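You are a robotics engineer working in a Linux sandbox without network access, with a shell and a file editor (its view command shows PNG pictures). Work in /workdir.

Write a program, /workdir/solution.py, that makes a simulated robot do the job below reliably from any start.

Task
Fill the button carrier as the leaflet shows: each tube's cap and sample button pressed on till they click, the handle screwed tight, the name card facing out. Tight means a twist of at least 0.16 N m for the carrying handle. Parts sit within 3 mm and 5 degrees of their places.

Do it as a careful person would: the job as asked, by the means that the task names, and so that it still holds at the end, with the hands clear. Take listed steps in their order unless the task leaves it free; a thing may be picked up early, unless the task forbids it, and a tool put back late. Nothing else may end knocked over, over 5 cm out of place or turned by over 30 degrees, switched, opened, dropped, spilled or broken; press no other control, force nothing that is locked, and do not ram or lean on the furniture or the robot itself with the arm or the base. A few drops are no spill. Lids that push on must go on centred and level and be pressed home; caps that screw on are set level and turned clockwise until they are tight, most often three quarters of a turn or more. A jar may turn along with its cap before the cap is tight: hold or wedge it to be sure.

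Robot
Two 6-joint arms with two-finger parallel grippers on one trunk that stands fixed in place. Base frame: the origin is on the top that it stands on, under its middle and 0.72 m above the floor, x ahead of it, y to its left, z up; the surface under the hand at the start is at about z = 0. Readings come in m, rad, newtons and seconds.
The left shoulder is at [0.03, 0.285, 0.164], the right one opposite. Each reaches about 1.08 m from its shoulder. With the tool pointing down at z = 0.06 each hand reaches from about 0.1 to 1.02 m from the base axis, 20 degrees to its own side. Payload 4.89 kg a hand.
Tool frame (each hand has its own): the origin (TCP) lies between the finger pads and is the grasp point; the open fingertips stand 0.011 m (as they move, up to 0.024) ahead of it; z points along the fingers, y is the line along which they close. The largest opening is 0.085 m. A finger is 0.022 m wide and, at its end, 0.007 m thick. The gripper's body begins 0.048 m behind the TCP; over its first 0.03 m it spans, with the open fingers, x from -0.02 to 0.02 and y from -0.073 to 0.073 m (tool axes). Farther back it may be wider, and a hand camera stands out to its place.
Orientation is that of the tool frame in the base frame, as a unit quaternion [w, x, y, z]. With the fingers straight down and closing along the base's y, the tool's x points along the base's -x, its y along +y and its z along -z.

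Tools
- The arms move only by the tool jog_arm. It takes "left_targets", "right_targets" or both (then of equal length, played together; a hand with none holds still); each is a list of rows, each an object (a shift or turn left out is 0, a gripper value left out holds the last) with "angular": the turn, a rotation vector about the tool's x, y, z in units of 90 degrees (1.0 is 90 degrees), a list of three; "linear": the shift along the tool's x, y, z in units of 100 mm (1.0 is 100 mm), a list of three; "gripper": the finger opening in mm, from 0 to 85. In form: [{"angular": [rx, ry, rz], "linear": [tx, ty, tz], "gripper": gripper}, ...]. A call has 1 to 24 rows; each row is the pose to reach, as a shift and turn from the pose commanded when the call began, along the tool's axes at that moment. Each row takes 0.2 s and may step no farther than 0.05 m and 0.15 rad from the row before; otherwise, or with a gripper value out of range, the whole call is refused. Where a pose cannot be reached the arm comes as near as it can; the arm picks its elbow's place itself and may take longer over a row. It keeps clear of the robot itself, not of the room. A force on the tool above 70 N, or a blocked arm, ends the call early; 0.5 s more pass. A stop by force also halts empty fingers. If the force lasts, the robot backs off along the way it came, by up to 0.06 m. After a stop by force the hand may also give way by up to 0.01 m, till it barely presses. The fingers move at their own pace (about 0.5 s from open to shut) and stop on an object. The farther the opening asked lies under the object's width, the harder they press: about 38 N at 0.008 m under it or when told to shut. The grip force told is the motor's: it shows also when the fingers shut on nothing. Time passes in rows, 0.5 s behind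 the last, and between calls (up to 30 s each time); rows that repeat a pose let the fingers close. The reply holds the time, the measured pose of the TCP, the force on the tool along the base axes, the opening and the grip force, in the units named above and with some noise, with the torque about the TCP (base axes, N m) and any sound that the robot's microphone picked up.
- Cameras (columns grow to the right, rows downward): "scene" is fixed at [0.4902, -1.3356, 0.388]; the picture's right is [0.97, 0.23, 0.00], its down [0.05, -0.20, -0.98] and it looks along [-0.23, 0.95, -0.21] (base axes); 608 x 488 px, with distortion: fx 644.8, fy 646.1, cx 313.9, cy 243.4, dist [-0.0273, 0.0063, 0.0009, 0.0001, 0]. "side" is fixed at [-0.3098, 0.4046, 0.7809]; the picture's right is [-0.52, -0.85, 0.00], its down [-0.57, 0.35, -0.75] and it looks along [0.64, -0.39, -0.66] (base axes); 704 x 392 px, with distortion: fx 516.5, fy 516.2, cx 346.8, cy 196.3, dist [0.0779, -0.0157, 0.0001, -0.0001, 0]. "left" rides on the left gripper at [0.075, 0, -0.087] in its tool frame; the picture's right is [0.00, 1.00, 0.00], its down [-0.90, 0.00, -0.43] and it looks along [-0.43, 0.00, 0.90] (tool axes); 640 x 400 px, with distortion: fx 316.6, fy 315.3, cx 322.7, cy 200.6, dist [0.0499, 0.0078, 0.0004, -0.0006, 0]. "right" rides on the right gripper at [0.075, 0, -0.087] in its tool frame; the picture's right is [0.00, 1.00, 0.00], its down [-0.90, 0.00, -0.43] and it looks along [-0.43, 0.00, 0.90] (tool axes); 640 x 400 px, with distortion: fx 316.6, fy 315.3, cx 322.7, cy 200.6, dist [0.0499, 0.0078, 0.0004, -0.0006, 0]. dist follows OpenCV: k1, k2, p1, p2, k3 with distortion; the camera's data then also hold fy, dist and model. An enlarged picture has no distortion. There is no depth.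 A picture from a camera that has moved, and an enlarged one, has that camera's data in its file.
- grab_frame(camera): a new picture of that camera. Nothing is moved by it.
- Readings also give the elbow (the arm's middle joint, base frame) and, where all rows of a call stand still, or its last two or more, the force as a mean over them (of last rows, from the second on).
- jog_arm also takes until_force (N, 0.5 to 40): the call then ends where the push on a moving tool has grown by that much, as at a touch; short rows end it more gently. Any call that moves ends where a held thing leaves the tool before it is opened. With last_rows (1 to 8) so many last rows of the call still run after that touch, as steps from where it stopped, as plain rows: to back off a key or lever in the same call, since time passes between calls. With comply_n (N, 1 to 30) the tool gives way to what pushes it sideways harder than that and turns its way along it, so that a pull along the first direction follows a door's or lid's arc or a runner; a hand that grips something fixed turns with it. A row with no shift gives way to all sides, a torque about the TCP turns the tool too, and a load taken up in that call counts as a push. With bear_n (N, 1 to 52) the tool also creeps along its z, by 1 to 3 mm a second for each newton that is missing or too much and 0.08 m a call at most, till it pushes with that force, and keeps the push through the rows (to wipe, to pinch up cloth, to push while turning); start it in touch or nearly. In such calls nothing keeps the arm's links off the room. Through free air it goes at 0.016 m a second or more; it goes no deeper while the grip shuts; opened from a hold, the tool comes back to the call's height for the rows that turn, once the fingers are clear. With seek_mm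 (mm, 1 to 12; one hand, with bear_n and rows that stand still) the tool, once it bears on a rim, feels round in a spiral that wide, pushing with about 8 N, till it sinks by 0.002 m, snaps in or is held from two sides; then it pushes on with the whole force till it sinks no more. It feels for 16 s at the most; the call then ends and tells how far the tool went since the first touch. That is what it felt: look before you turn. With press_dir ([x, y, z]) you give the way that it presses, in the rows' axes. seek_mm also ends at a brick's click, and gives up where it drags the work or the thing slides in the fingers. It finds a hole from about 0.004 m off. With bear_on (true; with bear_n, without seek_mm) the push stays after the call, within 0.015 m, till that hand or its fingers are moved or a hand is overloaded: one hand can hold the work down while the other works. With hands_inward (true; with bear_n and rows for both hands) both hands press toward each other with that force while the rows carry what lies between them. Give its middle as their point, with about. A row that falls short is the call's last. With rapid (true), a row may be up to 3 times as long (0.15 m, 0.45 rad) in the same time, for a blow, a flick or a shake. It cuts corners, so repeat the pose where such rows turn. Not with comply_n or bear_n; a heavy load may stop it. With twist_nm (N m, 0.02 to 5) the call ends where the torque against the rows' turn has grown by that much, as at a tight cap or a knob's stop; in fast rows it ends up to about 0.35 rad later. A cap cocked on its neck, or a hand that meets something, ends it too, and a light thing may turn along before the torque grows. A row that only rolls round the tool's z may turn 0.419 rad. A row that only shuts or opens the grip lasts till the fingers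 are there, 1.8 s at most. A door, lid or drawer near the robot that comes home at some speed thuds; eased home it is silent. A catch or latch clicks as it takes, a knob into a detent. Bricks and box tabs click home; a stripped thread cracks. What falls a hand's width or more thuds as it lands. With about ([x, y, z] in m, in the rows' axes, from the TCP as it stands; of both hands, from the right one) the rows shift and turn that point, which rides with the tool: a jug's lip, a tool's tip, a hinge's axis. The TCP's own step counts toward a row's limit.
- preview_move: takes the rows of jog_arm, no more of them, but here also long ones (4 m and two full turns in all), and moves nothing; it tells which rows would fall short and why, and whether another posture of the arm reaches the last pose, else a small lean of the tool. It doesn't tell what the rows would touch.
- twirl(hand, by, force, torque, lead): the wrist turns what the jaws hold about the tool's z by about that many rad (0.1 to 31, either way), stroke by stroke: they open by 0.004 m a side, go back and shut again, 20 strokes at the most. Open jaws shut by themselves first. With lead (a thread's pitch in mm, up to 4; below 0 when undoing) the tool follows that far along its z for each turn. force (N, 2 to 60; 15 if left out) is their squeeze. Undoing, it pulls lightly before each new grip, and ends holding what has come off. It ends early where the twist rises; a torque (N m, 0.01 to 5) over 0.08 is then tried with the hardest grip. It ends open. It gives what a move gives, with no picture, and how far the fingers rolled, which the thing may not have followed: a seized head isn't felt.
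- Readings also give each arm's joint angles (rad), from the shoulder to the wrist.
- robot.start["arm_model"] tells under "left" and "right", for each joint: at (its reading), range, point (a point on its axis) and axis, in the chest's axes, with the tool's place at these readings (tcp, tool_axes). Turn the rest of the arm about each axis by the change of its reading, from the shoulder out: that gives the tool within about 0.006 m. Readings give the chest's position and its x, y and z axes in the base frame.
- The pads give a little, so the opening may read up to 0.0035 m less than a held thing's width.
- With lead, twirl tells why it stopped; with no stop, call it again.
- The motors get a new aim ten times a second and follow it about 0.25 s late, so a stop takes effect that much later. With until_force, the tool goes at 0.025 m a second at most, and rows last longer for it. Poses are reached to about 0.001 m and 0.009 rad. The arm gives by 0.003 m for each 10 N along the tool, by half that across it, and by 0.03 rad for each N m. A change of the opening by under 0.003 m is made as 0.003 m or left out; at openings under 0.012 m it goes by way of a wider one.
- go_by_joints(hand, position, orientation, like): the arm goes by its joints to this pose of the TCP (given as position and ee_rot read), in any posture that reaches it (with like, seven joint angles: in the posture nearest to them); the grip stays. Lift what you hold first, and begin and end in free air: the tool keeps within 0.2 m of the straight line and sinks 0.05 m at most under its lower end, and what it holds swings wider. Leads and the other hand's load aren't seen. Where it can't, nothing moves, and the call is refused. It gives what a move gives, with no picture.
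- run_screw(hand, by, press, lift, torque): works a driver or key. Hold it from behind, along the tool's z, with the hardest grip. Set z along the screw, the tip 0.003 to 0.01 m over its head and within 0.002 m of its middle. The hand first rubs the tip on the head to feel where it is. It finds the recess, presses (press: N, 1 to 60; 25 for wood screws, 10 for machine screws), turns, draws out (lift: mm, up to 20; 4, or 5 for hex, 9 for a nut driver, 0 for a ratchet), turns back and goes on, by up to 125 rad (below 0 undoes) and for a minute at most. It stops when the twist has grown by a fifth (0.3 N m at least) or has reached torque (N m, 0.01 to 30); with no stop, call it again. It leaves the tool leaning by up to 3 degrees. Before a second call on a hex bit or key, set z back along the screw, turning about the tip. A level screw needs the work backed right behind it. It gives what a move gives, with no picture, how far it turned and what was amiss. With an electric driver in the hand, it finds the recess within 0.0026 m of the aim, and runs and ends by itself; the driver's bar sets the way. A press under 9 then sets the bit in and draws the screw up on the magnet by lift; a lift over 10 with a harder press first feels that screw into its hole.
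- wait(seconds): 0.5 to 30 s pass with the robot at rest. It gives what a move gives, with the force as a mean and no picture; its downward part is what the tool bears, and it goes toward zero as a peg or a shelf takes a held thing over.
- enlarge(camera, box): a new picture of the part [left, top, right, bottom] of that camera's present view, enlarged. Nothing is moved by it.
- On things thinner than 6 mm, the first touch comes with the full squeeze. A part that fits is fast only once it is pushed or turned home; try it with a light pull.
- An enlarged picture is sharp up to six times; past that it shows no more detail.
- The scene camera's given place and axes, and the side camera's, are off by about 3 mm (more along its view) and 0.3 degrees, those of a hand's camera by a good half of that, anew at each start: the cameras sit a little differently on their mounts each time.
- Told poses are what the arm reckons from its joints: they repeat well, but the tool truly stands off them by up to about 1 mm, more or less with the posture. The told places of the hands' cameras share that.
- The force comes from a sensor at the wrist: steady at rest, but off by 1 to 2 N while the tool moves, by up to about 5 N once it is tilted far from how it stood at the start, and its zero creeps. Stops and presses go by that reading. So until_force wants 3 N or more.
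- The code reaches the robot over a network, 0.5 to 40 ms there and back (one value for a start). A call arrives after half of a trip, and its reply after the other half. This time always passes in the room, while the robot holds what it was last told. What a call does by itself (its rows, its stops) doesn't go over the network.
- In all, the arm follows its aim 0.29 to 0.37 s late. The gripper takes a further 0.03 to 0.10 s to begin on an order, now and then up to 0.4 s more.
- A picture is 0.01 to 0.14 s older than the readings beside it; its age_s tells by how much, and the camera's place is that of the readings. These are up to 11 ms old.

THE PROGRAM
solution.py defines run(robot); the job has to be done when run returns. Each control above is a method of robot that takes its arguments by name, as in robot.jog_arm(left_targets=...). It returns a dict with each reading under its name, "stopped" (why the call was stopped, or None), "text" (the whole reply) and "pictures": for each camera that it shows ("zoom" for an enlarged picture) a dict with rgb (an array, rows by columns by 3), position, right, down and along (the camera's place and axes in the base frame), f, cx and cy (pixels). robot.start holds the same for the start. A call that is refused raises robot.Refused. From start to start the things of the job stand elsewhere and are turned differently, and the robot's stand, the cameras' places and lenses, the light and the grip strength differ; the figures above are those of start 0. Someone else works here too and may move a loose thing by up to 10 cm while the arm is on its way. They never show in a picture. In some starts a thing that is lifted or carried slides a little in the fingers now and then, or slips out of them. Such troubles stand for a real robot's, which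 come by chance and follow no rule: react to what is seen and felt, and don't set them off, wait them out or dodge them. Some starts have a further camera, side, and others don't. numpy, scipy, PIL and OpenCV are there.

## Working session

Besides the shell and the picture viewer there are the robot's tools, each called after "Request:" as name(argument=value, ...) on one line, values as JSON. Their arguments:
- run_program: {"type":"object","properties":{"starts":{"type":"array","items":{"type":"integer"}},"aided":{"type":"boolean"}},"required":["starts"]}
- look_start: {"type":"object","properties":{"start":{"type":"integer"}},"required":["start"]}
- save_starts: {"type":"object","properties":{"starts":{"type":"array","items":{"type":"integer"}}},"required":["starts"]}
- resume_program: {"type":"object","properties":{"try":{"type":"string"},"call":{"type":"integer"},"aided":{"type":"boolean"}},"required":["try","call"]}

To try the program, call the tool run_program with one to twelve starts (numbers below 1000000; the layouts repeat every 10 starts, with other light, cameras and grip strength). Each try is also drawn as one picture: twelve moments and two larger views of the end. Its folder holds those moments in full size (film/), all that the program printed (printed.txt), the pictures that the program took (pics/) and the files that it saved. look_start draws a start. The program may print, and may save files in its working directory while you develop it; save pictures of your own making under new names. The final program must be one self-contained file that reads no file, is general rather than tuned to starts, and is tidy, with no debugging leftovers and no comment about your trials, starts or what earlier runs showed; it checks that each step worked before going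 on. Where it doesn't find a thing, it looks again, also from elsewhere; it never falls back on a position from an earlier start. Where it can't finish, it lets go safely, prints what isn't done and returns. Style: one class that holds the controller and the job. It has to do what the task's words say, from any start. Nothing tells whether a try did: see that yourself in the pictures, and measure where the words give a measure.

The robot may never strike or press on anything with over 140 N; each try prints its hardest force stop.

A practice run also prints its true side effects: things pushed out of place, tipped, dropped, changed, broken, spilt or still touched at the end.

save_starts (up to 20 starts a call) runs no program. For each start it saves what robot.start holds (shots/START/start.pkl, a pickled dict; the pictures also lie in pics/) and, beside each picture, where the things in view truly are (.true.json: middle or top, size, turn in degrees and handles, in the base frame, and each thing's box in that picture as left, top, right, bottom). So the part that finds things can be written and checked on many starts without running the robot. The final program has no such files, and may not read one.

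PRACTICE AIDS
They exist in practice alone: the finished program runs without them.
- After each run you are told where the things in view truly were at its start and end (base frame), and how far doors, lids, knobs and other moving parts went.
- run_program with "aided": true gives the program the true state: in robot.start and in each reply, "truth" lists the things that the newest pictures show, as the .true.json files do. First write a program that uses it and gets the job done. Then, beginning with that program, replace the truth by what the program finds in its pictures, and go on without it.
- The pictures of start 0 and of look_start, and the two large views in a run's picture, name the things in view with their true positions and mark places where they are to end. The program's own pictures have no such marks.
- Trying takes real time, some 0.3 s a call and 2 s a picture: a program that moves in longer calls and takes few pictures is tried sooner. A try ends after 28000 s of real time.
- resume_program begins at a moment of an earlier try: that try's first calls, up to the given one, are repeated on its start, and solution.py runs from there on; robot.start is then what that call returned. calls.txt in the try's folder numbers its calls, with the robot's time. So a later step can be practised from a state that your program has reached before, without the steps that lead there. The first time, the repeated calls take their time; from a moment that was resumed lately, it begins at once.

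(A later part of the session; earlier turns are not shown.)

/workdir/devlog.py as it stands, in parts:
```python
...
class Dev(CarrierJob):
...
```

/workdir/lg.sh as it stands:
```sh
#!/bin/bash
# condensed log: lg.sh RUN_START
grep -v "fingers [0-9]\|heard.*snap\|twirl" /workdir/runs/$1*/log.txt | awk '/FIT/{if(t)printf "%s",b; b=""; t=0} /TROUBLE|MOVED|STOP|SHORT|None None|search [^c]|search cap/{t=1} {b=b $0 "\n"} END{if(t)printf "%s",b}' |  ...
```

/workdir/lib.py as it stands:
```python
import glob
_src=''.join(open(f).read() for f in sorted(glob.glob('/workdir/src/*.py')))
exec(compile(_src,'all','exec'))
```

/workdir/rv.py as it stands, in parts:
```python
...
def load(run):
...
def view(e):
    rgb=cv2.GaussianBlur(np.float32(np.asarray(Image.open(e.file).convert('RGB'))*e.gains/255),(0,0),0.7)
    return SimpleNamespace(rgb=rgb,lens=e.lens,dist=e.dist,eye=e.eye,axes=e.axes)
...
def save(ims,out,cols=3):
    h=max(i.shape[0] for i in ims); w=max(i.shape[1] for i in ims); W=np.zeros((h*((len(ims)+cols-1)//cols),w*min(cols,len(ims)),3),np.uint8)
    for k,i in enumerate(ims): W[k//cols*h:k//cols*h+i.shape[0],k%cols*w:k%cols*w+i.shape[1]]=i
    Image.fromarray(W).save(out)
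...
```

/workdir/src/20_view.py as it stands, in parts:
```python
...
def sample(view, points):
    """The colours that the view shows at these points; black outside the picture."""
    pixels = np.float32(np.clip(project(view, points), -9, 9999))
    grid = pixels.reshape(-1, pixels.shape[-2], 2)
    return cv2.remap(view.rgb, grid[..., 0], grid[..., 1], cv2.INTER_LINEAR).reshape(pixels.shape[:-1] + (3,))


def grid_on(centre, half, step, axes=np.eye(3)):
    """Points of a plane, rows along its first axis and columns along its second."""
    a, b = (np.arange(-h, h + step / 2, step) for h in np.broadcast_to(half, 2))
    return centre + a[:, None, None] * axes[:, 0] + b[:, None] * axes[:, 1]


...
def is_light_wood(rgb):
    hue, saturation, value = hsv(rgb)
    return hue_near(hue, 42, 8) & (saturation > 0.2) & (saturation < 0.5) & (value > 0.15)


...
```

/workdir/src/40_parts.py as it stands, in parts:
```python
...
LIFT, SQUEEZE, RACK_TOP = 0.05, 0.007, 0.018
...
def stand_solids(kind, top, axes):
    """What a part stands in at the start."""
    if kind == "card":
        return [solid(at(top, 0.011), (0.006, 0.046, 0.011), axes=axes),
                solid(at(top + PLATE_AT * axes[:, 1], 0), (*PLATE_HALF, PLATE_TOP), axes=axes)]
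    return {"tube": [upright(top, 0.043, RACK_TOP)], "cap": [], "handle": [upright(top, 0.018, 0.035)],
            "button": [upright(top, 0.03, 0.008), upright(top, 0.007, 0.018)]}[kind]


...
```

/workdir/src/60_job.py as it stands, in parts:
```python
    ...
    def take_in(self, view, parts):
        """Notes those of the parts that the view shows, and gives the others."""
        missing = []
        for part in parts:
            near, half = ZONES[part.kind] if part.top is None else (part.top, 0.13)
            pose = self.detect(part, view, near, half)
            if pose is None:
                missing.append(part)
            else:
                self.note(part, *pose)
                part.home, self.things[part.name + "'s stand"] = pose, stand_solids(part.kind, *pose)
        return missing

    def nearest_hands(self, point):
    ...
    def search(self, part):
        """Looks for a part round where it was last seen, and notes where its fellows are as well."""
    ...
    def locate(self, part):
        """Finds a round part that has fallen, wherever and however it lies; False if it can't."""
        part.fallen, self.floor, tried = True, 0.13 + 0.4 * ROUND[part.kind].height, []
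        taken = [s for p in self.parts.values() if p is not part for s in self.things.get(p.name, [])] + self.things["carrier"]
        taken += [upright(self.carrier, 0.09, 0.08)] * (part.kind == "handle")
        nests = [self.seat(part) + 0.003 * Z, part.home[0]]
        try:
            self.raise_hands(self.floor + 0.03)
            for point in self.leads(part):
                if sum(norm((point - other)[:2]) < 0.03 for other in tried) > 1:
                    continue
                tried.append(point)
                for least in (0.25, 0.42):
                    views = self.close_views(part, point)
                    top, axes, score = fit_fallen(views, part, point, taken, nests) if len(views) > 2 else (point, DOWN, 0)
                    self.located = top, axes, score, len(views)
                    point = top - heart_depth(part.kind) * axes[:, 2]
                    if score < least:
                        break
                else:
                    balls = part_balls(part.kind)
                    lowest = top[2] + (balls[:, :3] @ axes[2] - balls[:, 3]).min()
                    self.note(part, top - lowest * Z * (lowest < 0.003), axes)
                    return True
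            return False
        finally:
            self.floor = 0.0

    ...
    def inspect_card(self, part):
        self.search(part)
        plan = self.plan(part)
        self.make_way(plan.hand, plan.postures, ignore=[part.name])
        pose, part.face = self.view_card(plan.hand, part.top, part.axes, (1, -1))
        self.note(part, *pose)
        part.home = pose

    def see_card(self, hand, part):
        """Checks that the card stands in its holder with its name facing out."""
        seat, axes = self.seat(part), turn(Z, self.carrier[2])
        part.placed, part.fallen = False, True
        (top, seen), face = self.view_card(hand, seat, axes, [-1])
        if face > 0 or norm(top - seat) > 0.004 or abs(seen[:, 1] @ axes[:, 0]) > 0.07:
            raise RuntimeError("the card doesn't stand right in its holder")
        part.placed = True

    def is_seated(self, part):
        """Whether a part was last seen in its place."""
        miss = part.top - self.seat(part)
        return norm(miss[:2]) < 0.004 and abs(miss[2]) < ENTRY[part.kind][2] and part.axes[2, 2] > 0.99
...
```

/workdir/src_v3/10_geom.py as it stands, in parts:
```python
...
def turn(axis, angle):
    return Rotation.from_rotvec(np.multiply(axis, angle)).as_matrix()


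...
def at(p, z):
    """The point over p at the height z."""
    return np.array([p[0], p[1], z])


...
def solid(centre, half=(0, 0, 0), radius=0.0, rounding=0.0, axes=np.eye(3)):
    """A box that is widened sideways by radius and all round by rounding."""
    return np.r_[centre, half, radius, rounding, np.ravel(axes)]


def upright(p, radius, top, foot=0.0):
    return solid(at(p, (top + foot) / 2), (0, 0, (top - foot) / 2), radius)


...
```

```bash
cd /workdir; ./lg.sh 030_start30 | head -150
```

```text
[23|13] FIT pink tube
[23|13] plan left True cost 0.5375 tilt 0 (0.0 0.0 -8.3) 0.3
[28|16] spot (0.4 0.9 0.0) [0.8286 3.133] [(-0.0 -0.2 0.5) tilt 0]
[35|20] DROPS {'blue tube': 0.9414163868905645, 'pink tube': 0.5305079428989592, 'blue cap': 0.5679492863311664, 'purple cap': 0.7
[42|21] PRACTICE DROP pink tube (210.6 204.3 130.4)
[48|26] TROUBLE the pink tube is not in the fingers
[48|26] search pink tube (211.1 160.7 129.4) True
[70|36] located (217.1 100.9 16.7) [0.8337 3]
[102|46] located (216.8 100.2 16.4) [0.7639 3]
[102|46] found (216.8 100.2 14.5) tilt 90 [(-1.0 0.4 0.5) tilt 90]
[102|46] plan left False cost 1.406 tilt -60 (-16.0 0.0 -13.7) 8
[118|48] spot (-0.5 1.0 0.0) [0.5691 0.2383] [(-0.5 -0.6 0.5) tilt 90]
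[139|56] lower -0.1986 (0.1 -0.2 -0.2) (-0.30 2.50 3.50) True
[142|58] search pink tube (400.1 29.8 94.8) True
[172|69] located (399.8 30.0 97.1) [0.8448 3]
[203|79] located (399.8 30.2 96.3) [0.8324 3]
[203|79] found (399.8 30.2 95.0) tilt 0 [(0.2 -0.2 0.5) tilt 0]
[203|79] plan left True cost 0.2065 tilt 0 (0.0 0.0 -8.3) 0.3
[210|81] spot (-0.5 -0.5 0.0) [0.6904 0.2557] [(0.7 0.3 0.5) tilt 0]
[226|89] seat (251.2 43.0 103.0) (-1.3 0.3 0.0) [0.5538 2.388]
[226|90] hold 0.0288 31.3 moved (0.3 -0.0 -0.5) 1.925 [(-0.1 0.9 0.5) tilt 1]
[232|92] lower 0.5864 (0.5 -0.6 0.6) (0.30 -0.50 1.20) True
[235|95] seated (-0.2 -0.2 0.0) [0.8667 3.422] [(1.0 0.2 0.5) tilt 0]
[296|125] FIT blue tube
[296|125] plan left True cost 0.5443 tilt 0 (0.0 0.0 -8.3) 0.3
[302|128] spot (0.9 -0.8 -0.0) [0.9524 3.562] [(0.1 0.3 0.5) tilt 0]
[322|134] PRACTICE DROP blue tube (168.8 46.0 148.8)
[329|139] TROUBLE the blue tube is not in the fingers
[329|139] search blue tube (165.0 41.7 149.6) True
[356|149] located (168.0 43.0 104.7) [0.9775 3]
[380|156] located (168.5 43.2 104.7) [0.9601 3]
[380|156] found (168.5 43.2 104.7) tilt 0 [(-0.5 -0.2 -1.2) tilt 0]
[607|265] FIT blue cap
[607|265] plan left True cost 0.9364 tilt 0 (0.0 0.0 6.9) 0.4
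[615|269] spot (1.1 0.9 0.0) [0.8725 4.386] [(0.8 0.2 0.3) tilt 0]
[632|275] PRACTICE DROP blue cap (76.4 -80.5 111.9)
[633|276] heard thud
[638|280] TROUBLE the blue cap is not in the fingers
[638|280] search blue cap (78.0 -76.9 137.9) True
[667|290] located (71.3 -86.7 20.9) [0.8353 3]
[699|300] located (71.2 -86.8 20.1) [0.8433 3]
[699|300] found (71.2 -86.8 19.0) tilt 0 [(-0.2 -0.2 0.3) tilt 0]
[699|300] plan left True cost 0.5081 tilt 0 (0.0 0.0 6.9) 0.3
[710|303] spot (-0.5 0.5 0.0) [0.7553 0.2412] [(0.3 -0.7 0.3) tilt 0]
[729|311] seat (166.6 43.3 110.0) (-1.4 0.7 0.0) [0.5905 2.75]
[729|312] hold 0.0368 31.4 moved (0.2 -0.0 -0.5) 3.095 [(0.9 0.4 -0.0) tilt 0]
[734|314] lower 1.705 (0.4 -0.6 1.7) (0.10 0.30 1.90) True
[739|318] seated (-1.0 0.4 1.0) [0.7745 4.72] [(1.0 -0.1 0.3) tilt 0]
[748|324] FIT purple cap
[748|324] plan left True cost 0.5888 tilt 0 (0.0 0.0 6.9) 0.2
[762|329] spot (0.3 0.3 0.0) [0.8431 4.594] [(1.0 -0.4 0.3) tilt 0]
[782|335] PRACTICE DROP purple cap (108.9 -37.7 168.7)
[783|336] heard thud
[786|338] heard thud
[789|340] TROUBLE the purple cap is not in the fingers
[789|340] search purple cap (115.3 -36.4 174.7) True
[821|351] located (184.3 -11.3 49.6) [0.2187 3]
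[1158|512] FIT handle
[1158|512] plan right True cost 0.4459 tilt 0 (0.0 0.0 -0.6) 0.2
[1176|518] spot (1.0 -1.2 0.0) [0.7287 4.313] no truth
[1191|524] PRACTICE DROP handle (210.3 -24.5 207.0)
[1198|529] TROUBLE the handle is not in the fingers
[1198|529] search handle (210.8 -25.5 214.5) True
[1211|536] located (209.7 -24.6 173.6) [0.4701 3]
[1233|543] located (214.9 -24.9 175.2) [0.5075 3]
[1233|543] found (214.9 -24.9 175.2) tilt 27 no truth
[1233|543] plan left True cost 0.4102 tilt 0 (0.0 0.0 -0.6) 0.3
[1254|548] spot None [0.3872 0.327] None
[1254|548] search handle (214.9 -24.9 175.2) True
[1274|557] located (209.9 -25.4 176.5) [0.4693 3]
[1305|567] located (210.9 -25.5 177.6) [0.5195 3]
[1305|567] found (210.9 -25.5 177.6) tilt 7 no truth
[1328|575] seat (210.5 -25.9 170.0) (0.3 -0.7 0.0) [0.8071 3.257]
[1328|576] hold 0.0316 30.8 moved (-2.0 0.3 1.0) 2.143 no truth
[1333|578] lower 15.55 (0.3 0.3 15.6) (-0.30 0.40 0.90) True
[1336|581] lower 15.45 (-0.3 -0.1 15.5) (-0.10 0.30 0.90) True
[1359|600] seated (1.1 0.3 5.0) [0.7829 3.952] no truth
[1495|610] twist 0.28
[1497|611] FIT card
[1497|611] search card (99.0 273.0 58.0) False
[1504|614] found (99.0 271.5 58.0) tilt 0 [(-0.0 2.5 0.0) tilt 0]
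[1504|614] TROUBLE no hand has room for the card
[1504|614] search card (99.0 271.5 58.0) False
[1507|616] found (99.0 271.5 58.0) tilt 0 [(-0.0 2.5 0.0) tilt 0]
[1507|616] search card (99.0 271.5 58.0) False
[1509|618] found (99.0 271.5 58.0) tilt 0 [(-0.0 2.5 0.0) tilt 0]
[1509|618] TROUBLE no hand has room for the card
[1509|618] search card (99.0 271.5 58.0) False
[1513|620] found (99.0 273.0 58.0) tilt 0 [(-0.0 1.0 0.0) tilt 0]
[1513|620] search card (99.0 273.0 58.0) False
[1515|622] found (99.0 273.0 58.0) tilt 0 [(-0.0 1.0 0.0) tilt 0]
[1515|622] TROUBLE no hand has room for the card
[1515|622] search card (99.0 273.0 58.0) False
[1518|624] found (99.0 271.5 58.0) tilt 0 [(-0.0 2.5 0.0) tilt 0]
[1518|624] search card (99.0 271.5 58.0) False
[1520|626] found (99.0 273.0 58.0) tilt 0 [(-0.0 1.0 0.0) tilt 0]
[1520|626] TROUBLE no hand has room for the card
[1520|626] search card (99.0 273.0 58.0) False
[1524|628] found (99.0 271.5 58.0) tilt 0 [(-0.0 2.5 0.0) tilt 0]
[1524|628] search card (99.0 271.5 58.0) False
[1526|630] found (99.0 273.0 58.0) tilt 0 [(-0.0 1.0 0.0) tilt 0]
[1526|630] TROUBLE no hand has room for the card
[1526|630] search card (99.0 273.0 58.0) False
[1529|632] found (99.0 271.5 58.0) tilt 0 [(-0.0 2.5 0.0) tilt 0]
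[1529|632] search card (99.0 271.5 58.0) False
[1531|634] found (99.0 273.0 58.0) tilt 0 [(-0.0 1.0 0.0) tilt 0]
[1531|634] TROUBLE no hand has room for the card
[1531|634] search card (99.0 273.0 58.0) False
[1534|636] found (99.0 271.5 58.0) tilt 0 [(-0.0 2.5 0.0) tilt 0]
[1534|636] search card (99.0 271.5 58.0) False
[1537|638] found (99.0 271.5 58.0) tilt 0 [(-0.0 2.5 0.0) tilt 0]
[1537|638] TROUBLE no hand has room for the card
[1537|638] END [purple cap purple button card]
```

```bash
cd /workdir && ./lg.sh 030_start31 | head -130
```

```text
[53|29] FIT yellow tube
[53|29] plan left True cost 0.2542 tilt 0 (0.0 0.0 -8.3) 0.3
[55|31] spot (1.0 3.0 -0.0) [0.9333 3.601] [(-0.3 0.6 0.5) tilt 0]
[67|36] PRACTICE DROP yellow tube (365.5 95.6 129.9)
[73|41] TROUBLE the yellow tube is not in the fingers
[73|41] search yellow tube (357.7 79.3 115.6) True
[96|51] located (456.5 44.2 14.0) [0.6925 3]
[128|61] located (457.1 45.2 13.8) [0.706 3]
[128|61] found (457.1 45.2 14.5) tilt 90 [(-0.1 0.3 0.5) tilt 90]
[128|61] plan left False cost 1.225 tilt -60 (-16.0 0.0 -13.7) 3.3
[142|64] spot (-1.7 1.5 0.0) [0.5453 0.2635] [(1.6 -1.2 0.5) tilt 90]
[164|72] lower -1.385 (-0.5 -0.1 -1.4) (0.90 -0.40 -0.20) True
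[167|74] search yellow tube (429.5 29.9 93.6) True
[198|85] located (429.6 29.9 95.9) [0.757 3]
[228|95] located (429.6 29.8 95.9) [0.7531 3]
[228|95] found (429.6 29.8 95.0) tilt 0 [(0.4 0.2 0.5) tilt 0]
[228|95] plan left True cost 0.1958 tilt 0 (0.0 0.0 -8.3) 0.2
[235|97] spot (-0.5 -0.2 0.0) [0.7187 0.2635] [(0.9 0.5 0.5) tilt 0]
[251|105] seat (251.5 -24.7 103.0) (-0.3 0.9 0.0) [0.5455 2.566]
[251|106] hold 0.0285 22.3 moved (0.5 0.0 0.0) 1.847 [(0.6 0.3 -0.6) tilt 0]
[257|108] lower -0.09989 (0.6 -0.2 -0.1) (-0.30 -0.80 1.30) True
[260|111] seated (0.4 -0.2 0.0) [0.8381 3.554] [(0.1 -0.1 0.5) tilt 0]
[356|158] FIT orange tube
[356|158] plan left True cost 0.5168 tilt 0 (0.0 0.0 -8.3) 0.3
[370|162] spot (1.1 1.4 -0.0) [0.9429 4.088] [(0.0 0.5 0.5) tilt 0]
[389|168] PRACTICE DROP orange tube (230.6 -138.0 153.2)
[396|173] TROUBLE the orange tube is not in the fingers
[396|173] search orange tube (212.2 -120.6 149.5) True
[405|177] MOVED teal cap (219.0 -229.0 10.0) (187.0 -243.0 10.0) 0
[424|184] located (208.2 -208.8 8.3) [0.3129 3]
[454|193] located (250.2 -270.8 28.4) [0.4874 3]
[454|193] found (250.2 -270.8 28.4) tilt 90 [(-7.3 0.8 -13.4) tilt 90]
[454|193] plan right True cost 4.437 tilt 45 (5.4 0.0 -10.6) 0.7
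[479|199] spot None [0.2411 0.1751] None
[479|199] search orange tube (250.2 -270.8 28.4) True
[509|210] located (233.2 -242.2 59.3) [0.477 3]
[540|220] located (250.0 -276.3 15.7) [0.4523 3]
[540|220] found (250.0 -276.3 14.5) tilt 90 [(-3.2 8.2 0.5) tilt 90]
[540|220] plan left False cost 2.015 tilt -60 (-16.0 0.0 -13.7) 7.6
[570|225] spot (-2.3 4.0 0.0) [0.4033 0.1681] [(-0.9 4.2 0.5) tilt 90]
[595|234] lower 4.05 (0.3 0.4 4.0) (400.0 -300.0 400.0) True
[598|236] search orange tube (430.3 -89.6 99.0) True
[631|248] located (430.7 -90.5 96.0) [0.7924 3]
[662|258] located (430.6 -90.8 96.1) [0.7691 3]
[662|258] found (430.6 -90.8 95.0) tilt 0 [(0.4 -0.2 0.5) tilt 0]
[662|258] plan left True cost 0.2525 tilt 0 (0.0 0.0 -8.3) 0.3
[670|260] spot (-0.5 0.0 0.0) [0.7361 0.2623] [(0.9 -0.2 0.5) tilt 0]
[690|268] seat (167.5 -92.5 103.0) (0.1 0.2 0.0) [0.7912 3.86]
[690|269] hold 0.0288 22.2 moved (0.5 0.3 -0.5) 2.007 [(0.4 0.0 -0.5) tilt 0]
[696|271] lower 0.6025 (0.6 -0.2 0.6) (0.00 -0.30 1.70) True
[699|274] seated (-0.2 -0.4 0.0) [0.8381 3.49] [(0.7 -0.1 0.5) tilt 0]
[699|274] FIT pink cap
[699|274] plan left True cost 0.5055 tilt 0 (0.0 0.0 6.9) 0.2
[703|277] spot (0.6 -2.0 0.0) [0.8431 4.816] [(-0.1 0.1 0.3) tilt 0]
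[729|286] MOVED teal cap (187.0 -243.0 10.0) (209.0 -210.0 10.0) 0
[729|286] seat (251.6 42.3 110.0) (-0.9 -0.6 0.0) [0.7238 3.294]
[729|287] hold 0.0368 25 moved (0.5 -0.0 -0.0) 3.112 [(0.1 0.4 0.1) tilt 0]
[735|289] lower 1.1 (0.0 0.1 1.1) (-0.50 0.10 2.20) True
[739|293] seated (-1.3 -1.2 1.0) [0.9314 3.956] [(-0.1 0.4 0.3) tilt 0]
[801|323] FIT teal cap
[801|323] plan left True cost 0.2768 tilt 0 (0.0 0.0 6.9) 0.2
[806|326] spot (-8.9 16.9 0.0) [0.8627 4.473] [(-0.5 -0.1 0.3) tilt 0]
[806|326] plan left True cost 0.1585 tilt 0 (0.0 0.0 6.9) 0.3
[807|328] spot (0.1 0.1 0.0) [0.902 4.751] [(-0.6 -0.2 0.3) tilt 0]
[818|333] PRACTICE DROP teal cap (219.9 -181.1 26.2)
[824|338] TROUBLE the teal cap is not in the fingers
[824|338] search teal cap (224.6 -167.9 47.2) True
[847|348] located (218.7 -184.6 19.8) [0.7681 3]
[876|358] located (218.7 -184.7 19.3) [0.7689 3]
[876|358] found (218.7 -184.7 19.0) tilt 0 [(0.3 -0.3 0.3) tilt 0]
[876|358] plan left True cost 0.1894 tilt 0 (0.0 0.0 6.9) 0.3
[883|360] spot (-0.5 0.0 0.0) [0.7595 0.2479] [(0.8 -0.3 0.3) tilt 0]
[898|367] seat (251.0 -93.7 110.0) (-0.5 -0.6 0.0) [0.8095 3.444]
[898|368] hold 0.0365 21.9 moved (0.2 0.3 -0.5) 3.343 [(0.6 -0.0 0.1) tilt 1]
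[903|370] lower 1.602 (0.5 0.5 1.6) (-0.10 -0.10 1.60) True
[908|374] seated (-0.7 -0.1 1.0) [0.9118 5.434] [(0.2 0.3 0.3) tilt 0]
[1013|429] FIT orange cap
[1013|429] plan left True cost 0.2013 tilt 0 (0.0 0.0 6.9) 0.3
[1018|432] spot (1.5 -0.6 0.0) [0.8529 5.049] no truth
[1028|437] PRACTICE DROP orange cap (92.9 -119.2 99.2)
[1030|438] heard thud
[1035|442] TROUBLE the orange cap is not in the fingers
[1035|442] search orange cap (92.4 -120.2 150.3) True
[1066|453] located (86.8 -120.6 19.0) [0.6694 3]
[1094|462] located (86.6 -121.1 19.9) [0.7119 3]
[1094|462] found (86.6 -121.1 19.0) tilt 0 no truth
[1094|462] plan left True cost 0.2232 tilt 0 (0.0 0.0 6.9) 0.3
[1103|464] spot (0.3 0.3 0.0) [0.6763 0.2213] no truth
[1116|470] seat (168.6 -92.9 110.0) (1.1 -0.4 0.0) [0.7619 3.076]
[1116|471] hold 0.0368 24.7 moved (-0.2 0.0 0.0) 3.229 no truth
[1122|473] lower 1.4 (-0.4 0.4 1.4) (0.00 -0.10 0.80) True
[1126|477] seated (0.7 -0.6 1.0) [0.8725 4.865] no truth
[1322|574] FIT purple button
[1322|574] plan left True cost 0.7274 tilt 0 (0.0 0.0 14.5) 0.3
[1327|577] spot None [0.4198 2.04] None
[1327|577] search purple button (307.2 -204.8 24.0) False
[1330|579] found (280.1 -218.7 24.0) tilt 0 no truth
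[1330|579] plan left True cost 0.6483 tilt 0 (0.0 0.0 14.5) 0.3
[1333|581] spot (3.9 0.1 0.0) [0.4815 2.167] no truth
[1343|587] TROUBLE the purple button is not in the fingers
[1343|587] search purple button (284.0 -218.8 24.0) True
[1372|598] located (276.3 -220.3 1.6) [0.564 3]
[1402|608] located (276.1 -220.2 1.2) [0.5667 3]
[1402|608] found (276.1 -220.2 0.0) tilt 180 no truth
[1402|608] TROUBLE no hand has room for the purple button
[1402|608] search purple button (276.1 -220.2 0.0) True
[1437|619] located (275.9 -220.6 1.2) [0.5397 3]
[1466|629] located (276.1 -220.2 1.3) [0.5777 3]
[1466|629] found (276.1 -220.2 0.0) tilt 180 no truth
[1466|629] TROUBLE no hand has room for the purple button
[1466|629] search purple button (276.1 -220.2 0.0) True
[1500|640] located (275.9 -220.5 1.2) [0.5512 3]
[1530|650] located (276.2 -220.3 1.0) [0.5761 3]
[1530|650] found (276.2 -220.3 0.0) tilt 180 no truth
[1530|650] TROUBLE no hand has room for the purple button
[1530|650] search purple button (276.2 -220.3 0.0) True
[1564|661] located (276.3 -220.5 0.6) [0.5383 3]
[1592|671] located (276.1 -220.5 2.1) [0.6471 3]
[1592|671] found (276.1 -220.5 0.0) tilt 180 no truth
[1592|671] TROUBLE no hand has room for the purple button
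[1592|671] search purple button (276.1 -220.5 0.0) True
[1627|682] located (276.3 -220.4 1.6) [0.5649 3]
[1656|692] located (276.0 -220.2 1.4) [0.5827 3]
[1656|692] found (276.0 -220.2 0.0) tilt 180 no truth
[1656|692] TROUBLE no hand has room for the purple button
[1656|692] search purple button (276.0 -220.2 0.0) True
[1689|703] located (276.2 -220.6 1.4) [0.5297 3]
[1719|713] located (276.1 -220.4 1.3) [0.5703 3]
[1719|713] found (276.1 -220.4 0.0) tilt 180 no truth
[1719|713] TROUBLE no hand has room for the purple button
```

```bash
cd /workdir && cat > t52.py <<'E'
from rv import *
S=load('030_start31'); ims=[]
for e in S:
    if e.n in (184,199,210,225,577,579,581,598): print(e.n,e.why,e.hand); ims.append(np.uint8(np.clip(view(e).rgb,0,1)*255))
save(ims,'v/h.png',3)
E
python3 t52.py
```

```text
184 close_views left
199 spot right
210 close_views right
225 spot left
577 spot left
579 views_of left
581 spot left
598 close_views left
```

View /workdir/v/h.png

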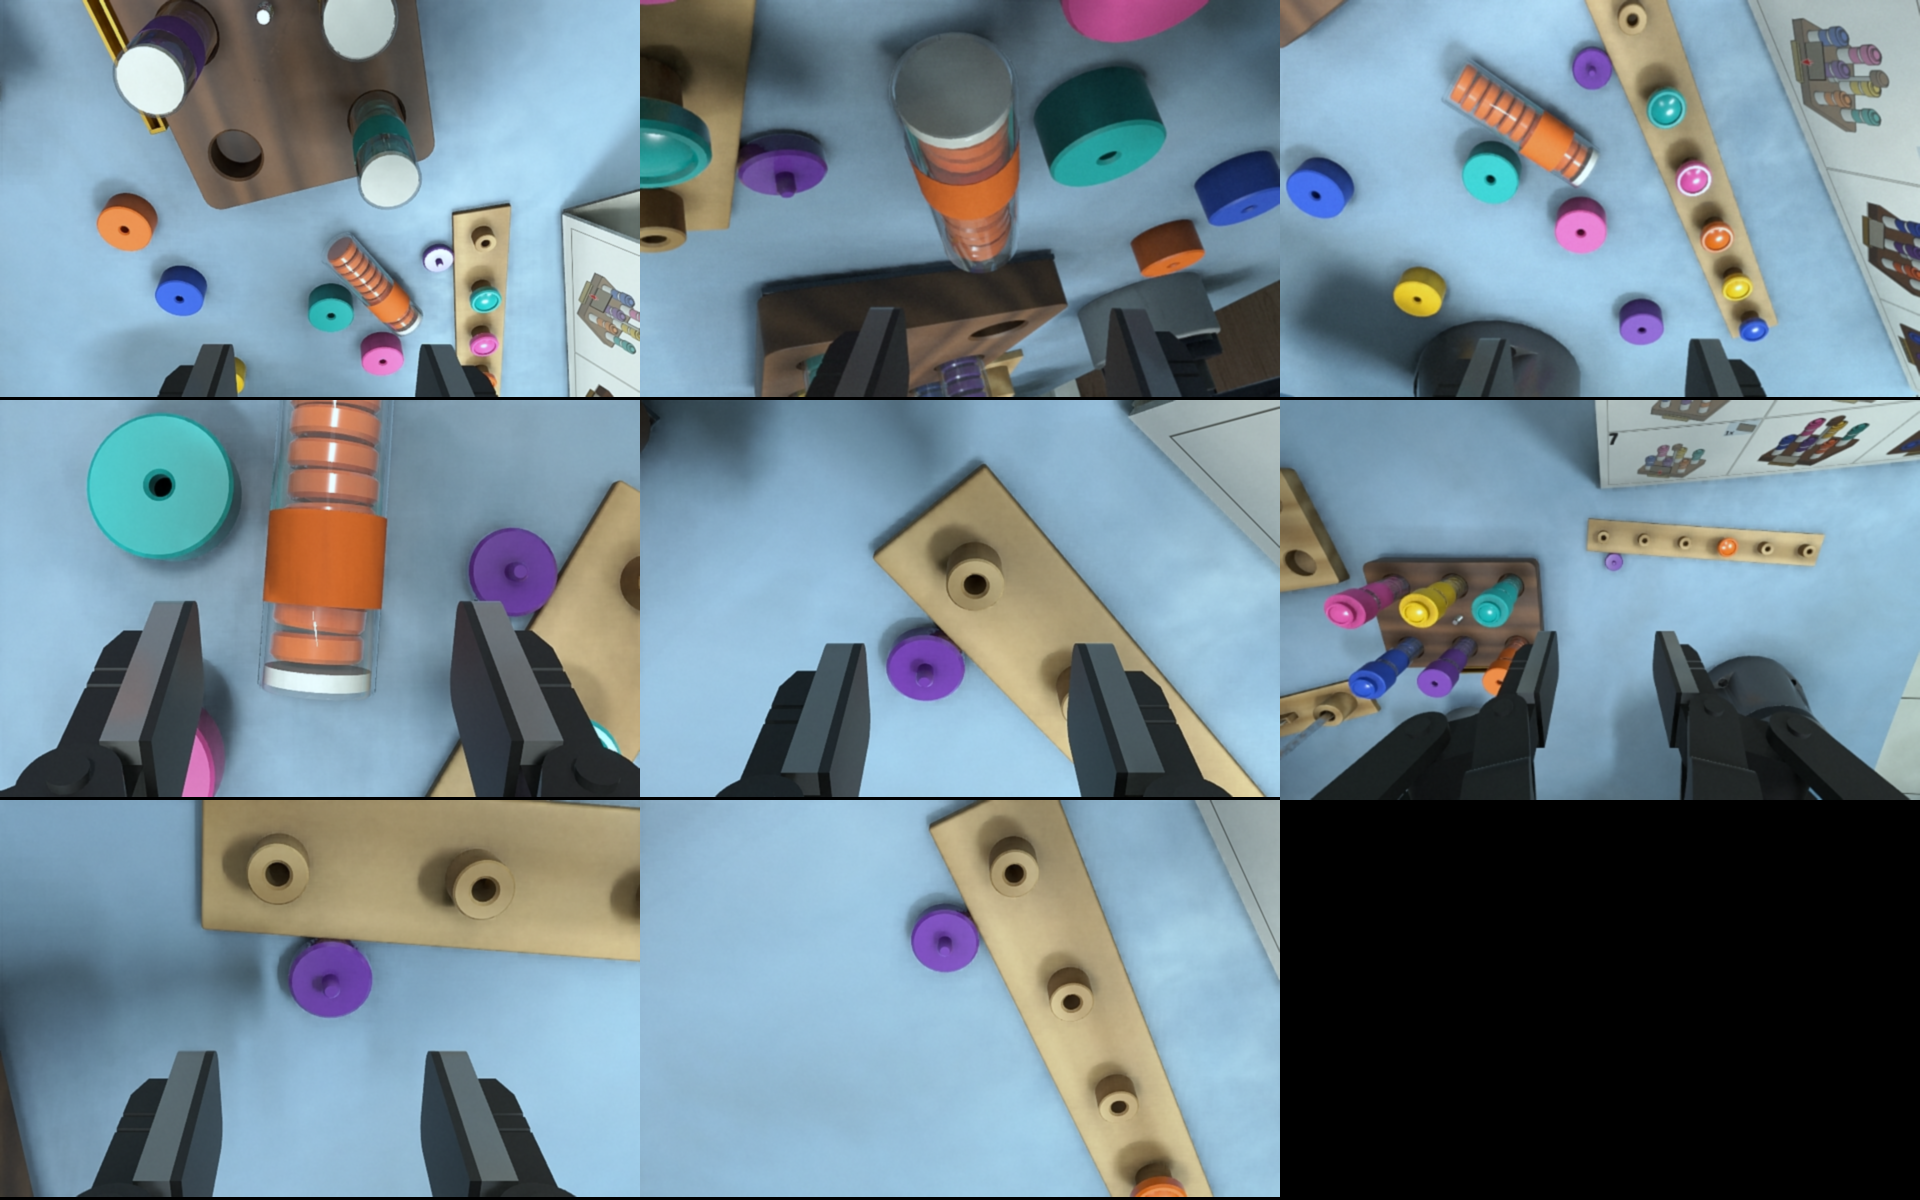

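```bash
cd /workdir && cat > t52.py <<'E'
from rv import *
S=load('030_start31'); ims=[]
ck=pickle.load(open(glob.glob('runs/030_start31/**/ck_pink_tube*.pkl',recursive=True)[0],'rb'))
def rect(kind):
    P=np.array([p.home[0][:2] for p in ck['parts'].values() if p.kind==kind]); c=P.mean(0); u,s,vt=np.linalg.svd(P-c); yaw=np.arctan2(vt[0,1],vt[0,0]); print(np.abs((P-c)@vt.T).max(0)*1e3); return c,turn(Z,yaw)
for e in S:
    for kind,n,z,half in (('button',579,0.008,(0.17,0.04)),('tube',None,0.018,(0.13,0.09))):
        if (n and e.n==n) or (n is None and e.why in('tour','<listcomp>') and e.hand=='left'):
            c,ax=rect(kind); g=grid_on(at(c,z),half,0.0004,ax); im=np.ascontiguousarray(np.uint8(np.clip(sample(view(e),g),0,1)*255))
            m=is_light_wood(sample(view(e),g)); 
            a=np.flatnonzero(m.mean(1)>0.15); b=np.flatnonzero(m.mean(0)>0.3)
            print(kind,e.n,(a[[0,-1]]*0.4-half[0]*1e3) if len(a) else None,(b[[0,-1]]*0.4-half[1]*1e3) if len(b) else None); ims.append(im)
save(ims,'v/h.png',3)
E
python3 t52.py
```

```text
[69.3 35.3]
tube 11 [-100.4   98.8] [50.4 70.4]
[69.3 35.3]
tube 13 [-101.2   98.4] [-17.2  65.2]
[125.7   0.1]
button 579 [-142.   140.8] [-16.   20.4]
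```

View /workdir/v/h.png

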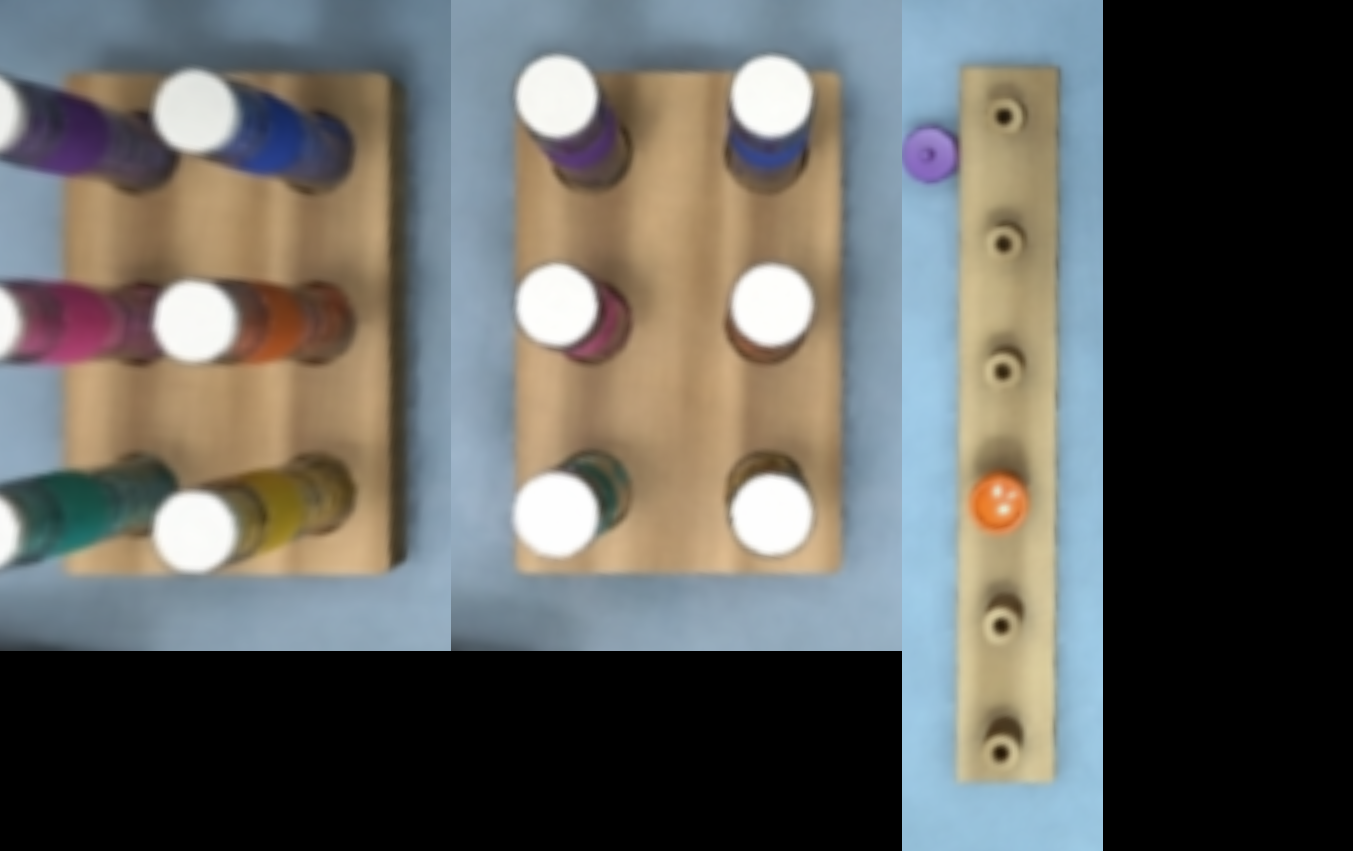

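```bash
cd /workdir && python3 - <<'E'
p='src/40_parts.py'; s=open(p).read()
s=s.replace('''    return {"tube": [upright(top, 0.043, RACK_TOP)], "cap": [], "handle": [upright(top, 0.018, 0.035)],
            "button": [upright(top, 0.03, 0.008), upright(top, 0.007, 0.018)]}[kind]
''','''    return {"tube": [solid(at(top, 0), (0.033, 0.033, RACK_TOP), axes=axes)], "cap": [], "handle": [upright(top, 0.018, 0.035)],
            "button": [solid(at(top, 0), (0.023, 0.018, 0.008), axes=axes), upright(top, 0.007, 0.018)]}[kind]
''')
open(p,'w').write(s)
p='src/60_job.py'; s=open(p).read()
s=s.replace('''                part.home, self.things[part.name + "'s stand"] = pose, stand_solids(part.kind, *pose)
        return missing
''','''                part.home = pose
        for part in parts:
            if part.home:
                self.note_stand(part)
        return missing

    def note_stand(self, part):
        """Notes a part's piece of what it stands in; a rack or a strip runs toward its nearest fellow."""
        top, axes = part.home
        ways = [p.home[0] - top for p in self.parts.values() if p.kind == part.kind and p.home and p is not part]
        if ways:
            axes = turn(Z, np.arctan2(*min(ways, key=norm)[1::-1]))
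        self.things[part.name + "'s stand"] = stand_solids(part.kind, top, axes)
''')
s=s.replace('''                    return True
            return False
        finally:''','''                    return True
            self.things.pop(part.name, None)
            return False
        finally:''')
open(p,'w').write(s)
E
cat > x.py <<'E'
_do=Dev.do
def do(s):
    for p in s.parts.values():
        if p.home: s.note_stand(p)
    p=s.parts['button','purple']; p.fallen=True
    s.search(p); _do(s)
Dev.do=do
STOP_AFTER='purple button'
_fit=Dev.fit
def fit(s,p):
    if p.name=='purple button': _fit(s,p)
Dev.fit=fit
E
./mk.sh dev 030_start31 purple_button x.py; sed -n 570,578p runs/030_start31/calls.txt | cut -c1-100; ls runs/030_start31 | head -40
```

```text
570 1315.0 s enlarge
571 1316.3 s jog_arm
572 1318.2 s jog_arm
573 1320.3 s jog_arm
574 1321.7 s jog_arm
575 1323.4 s jog_arm
576 1327.3 s jog_arm
577 1327.4 s enlarge
578 1330.3 s jog_arm
calls.txt
ck_blue_button_550.pkl
ck_blue_cap_380.pkl
ck_blue_tube_126.pkl
ck_card_792.pkl
ck_handle_735.pkl
ck_orange_button_713.pkl
ck_orange_cap_429.pkl
ck_orange_tube_158.pkl
ck_pink_button_483.pkl
ck_pink_cap_274.pkl
ck_pink_tube_13.pkl
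ck_purple_button_574.pkl
ck_purple_cap_404.pkl
ck_purple_tube_142.pkl
ck_teal_button_529.pkl
ck_teal_cap_323.pkl
ck_teal_tube_111.pkl
ck_yellow_button_506.pkl
ck_yellow_cap_299.pkl
ck_yellow_tube_29.pkl
film
film.png
log.txt
pics
printed.txt
solution.py
views.pkl
```

Request:
resume_program(try="030_start31", call=574, aided=true)

```text
start 31: the program ran to its end; ended at 4233 s after 1059 calls; force stops 0; side effects: none; picture: runs/031_start31/film.png
truly, at the start (base frame, m): pink button tube middle [0.266, 0.218, 0.053], turned -81.0 degrees; yellow button tube middle [0.346, 0.162, 0.053], turned -81.0 degrees; teal button tube middle [0.277, 0.15, 0.053], turned -81.0 degrees; blue button tube middle [0.324, 0.296, 0.053], turned -81.0 degrees; purple button tube middle [0.255, 0.285, 0.053], turned -81.0 degrees; orange button tube middle [0.335, 0.229, 0.053], turned -81.0 degrees; name card middle [0.04, 0.277, 0.033], turned -75.0 degrees; pink cap middle [0.216, -0.307, 0.01], turned 176.0 degrees; pink sample button middle [0.3, -0.306, 0.018], turned 176.0 degrees; yellow cap middle [0.075, -0.297, 0.01], turned -160.0 degrees; yellow sample button middle [0.293, -0.406, 0.018], turned 176.0 degrees; teal cap middle [0.219, -0.229, 0.01], turned -179.0 degrees; teal sample button middle [0.303, -0.256, 0.018], turned 176.0 degrees; blue cap middle [0.08, -0.195, 0.01], turned 154.0 degrees; blue sample button middle [0.29, -0.456, 0.018], turned 176.0 degrees; purple cap middle [0.21, -0.413, 0.01], turned 153.0 degrees
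truly, at the end (base frame, m): pink button tube middle [0.252, 0.043, 0.056], turned -111.0 degrees; yellow button tube middle [0.252, -0.025, 0.056], turned 155.0 degrees; teal button tube middle [0.252, -0.093, 0.056], turned -111.0 degrees; blue button tube middle [0.168, 0.043, 0.056], turned -140.0 degrees; purple button tube middle [0.168, -0.025, 0.056], turned -140.0 degrees; orange button tube middle [0.168, -0.093, 0.056], turned -63.0 degrees; name card middle [0.04, 0.277, 0.033], turned -75.0 degrees; pink cap middle [0.252, 0.043, 0.101], turned -154.0 degrees; pink sample button middle [0.252, 0.043, 0.111], turned -168.0 degrees; yellow cap middle [0.252, -0.025, 0.101], turned -26.0 degrees; yellow sample button middle [0.252, -0.025, 0.111], turned -170.0 degrees; teal cap middle [0.252, -0.093, 0.101], turned 146.0 degrees; teal sample button middle [0.252, -0.093, 0.111], turned 176.0 degrees; blue cap middle [0.168, 0.043, 0.101], turned 169.0 degrees; blue sample button middle [0.168, 0.043, 0.111], turned -111.0 degrees; purple cap middle [0.168, -0.025, 0.101], turned 154.0 degrees
 -24.8) 9.4
[3637|1415]   spot (-0.5 0.3 0.0) [0.573 0.2465] no truth
[3653|1424]   search purple button (305.5 187.3 18.9) True
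[3682|1435]   located (305.4 187.3 19.1) [0.5819 3]
[3712|1445]   located (305.6 187.5 18.7) [0.6134 3]
[3712|1445]   found (305.6 187.5 18.7) tilt 180 no truth
[3712|1445]   plan left False cost 9.202 tilt 0 (0.0 0.0 -24.8) 9.8
[3728|1447]   spot (0.0 -0.3 0.0) [0.5641 0.2427] no truth
[3745|1457]   search purple button (304.7 188.0 19.0) True
[3774|1468]   located (305.1 188.1 19.3) [0.674 3]
[3803|1478]   located (305.1 188.0 19.0) [0.5914 3]
[3803|1478]   found (305.1 188.0 19.0) tilt 180 no truth
Trying again: the purple button can't be righted
[3803|1478]   search purple button (305.1 188.0 19.0) True
[3832|1488]   located (304.9 188.1 19.3) [0.6349 3]
[3862|1498]   located (305.1 188.0 18.8) [0.6013 3]
[3862|1498]   found (305.1 188.0 18.8) tilt 180 no truth
[3862|1498]   plan left False cost 9.197 tilt 0 (-0.0 -0.0 -24.8) 8.3
[3876|1500]   spot (-0.5 0.0 0.0) [0.5763 0.2426] no truth
[3892|1510]   search purple button (304.7 188.4 18.6) True
[3922|1521]   located (305.2 188.2 19.3) [0.6622 3]
[3951|1531]   located (305.3 188.2 19.3) [0.6443 3]
[3951|1531]   found (305.3 188.2 19.3) tilt 180 no truth
[3951|1531]   plan left False cost 9.17 tilt 0 (-0.0 0.0 -24.8) 8.6
[3966|1533]   spot (-0.5 0.0 0.0) [0.5565 0.2431] no truth
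[3981|1542]   search purple button (304.7 187.3 19.4) True
[4011|1553]   located (305.3 187.5 19.2) [0.6147 3]
[4041|1563]   located (305.7 187.4 19.3) [0.6183 3]
[4041|1563]   found (305.7 187.4 19.3) tilt 180 no truth
[4041|1563]   plan left False cost 9.168 tilt 0 (-0.0 -0.0 -24.8) 8.8
[4055|1565]   spot (-0.7 -0.3 0.0) [0.5934 0.243] no truth
[4072|1575]   search purple button (304.6 187.8 19.0) True
[4101|1586]   located (305.0 187.7 19.4) [0.6128 3]
[4132|1596]   located (305.0 187.8 19.0) [0.626 3]
[4132|1596]   found (305.0 187.8 19.0) tilt 180 no truth
[4132|1596]   plan left False cost 9.186 tilt 0 (0.0 0.0 -24.8) 9.8
[4147|1598]   spot (-0.7 0.3 0.0) [0.5658 0.2397] no truth
[4164|1607]   search purple button (304.5 187.9 18.7) True
[4193|1618]   located (305.0 188.2 19.4) [0.6046 3]
[4223|1628]   located (305.1 188.0 18.9) [0.6092 3]
[4223|1628]   found (305.1 188.0 18.9) tilt 180 no truth
Trying again: the purple button can't be righted
Left out: the purple button can't be fitted
Not done: purple button, orange button, handle, card
[4233|1630] END [purple button orange button handle card]
```

```bash
cd /workdir && grep -v "fingers [0-9]" runs/031_start31/log.txt | head -30 | cut -c1-150
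```

```text
[1322|574]   search purple button (307.2 -204.8 24.0) True
[1347|584]   located (276.4 -220.3 1.2) [0.5127 3]
[1375|594]   located (276.1 -220.6 1.6) [0.6542 3]
[1375|594]   found (276.1 -220.6 0.0) tilt 180 no truth
[1375|594] FIT purple button
[1375|594]   plan left False cost 9.586 tilt 15 (-0.7 0.0 -25.9) 5.6
[1389|597]   spot (-0.2 0.5 0.0) [0.5239 0.2332] no truth
[1414|607]   lower -0.1988 (0.1 -0.1 -0.2) (-0.40 -1.00 -0.20) True
[1417|609]   search purple button (305.4 187.3 17.8) True
[1447|620]   located (306.2 187.1 19.3) [0.6441 3]
[1476|630]   located (306.2 187.0 18.9) [0.6029 3]
[1476|630]   found (306.2 187.0 18.9) tilt 180 no truth
[1476|630]   plan left False cost 9.188 tilt 0 (0.0 0.0 -24.8) 6.6
[1488|632]   spot (-0.7 0.0 0.0) [0.5766 0.2425] no truth
[1500|639]   lower 0.9343 (-0.2 0.3 0.9) (-100.0 -700.0 -300.0) True
[1503|641]   search purple button (305.1 187.6 18.9) True
[1532|652]   located (305.6 187.5 19.1) [0.6335 3]
[1561|662]   located (305.3 187.7 19.0) [0.6328 3]
[1561|662]   found (305.3 187.7 19.0) tilt 180 no truth
[1561|662]   plan left False cost 9.182 tilt 0 (0.0 0.0 -24.8) 7.4
[1574|664]   spot (0.0 -0.5 0.0) [0.5803 0.2463] no truth
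[1587|672]   lower 1.009 (-0.6 -0.2 1.0) (-0.30 -1.40 0.80) True
[1590|674]   search purple button (304.2 187.6 19.0) True
[1619|685]   located (304.4 187.9 19.7) [0.598 3]
[1648|695]   located (304.6 187.9 18.8) [0.6264 3]
[1648|695]   found (304.6 187.9 18.8) tilt 180 no truth
[1648|695]   plan left False cost 9.195 tilt 0 (-0.0 0.0 -24.8) 8.3
[1662|697]   spot (-0.2 -0.5 0.0) [0.6018 0.2454] no truth
[1675|705]   lower 0.8439 (-0.1 -0.1 0.8) (-0.60 -1.50 0.50) True
[1678|707]   search purple button (305.2 187.2 18.8) True
```

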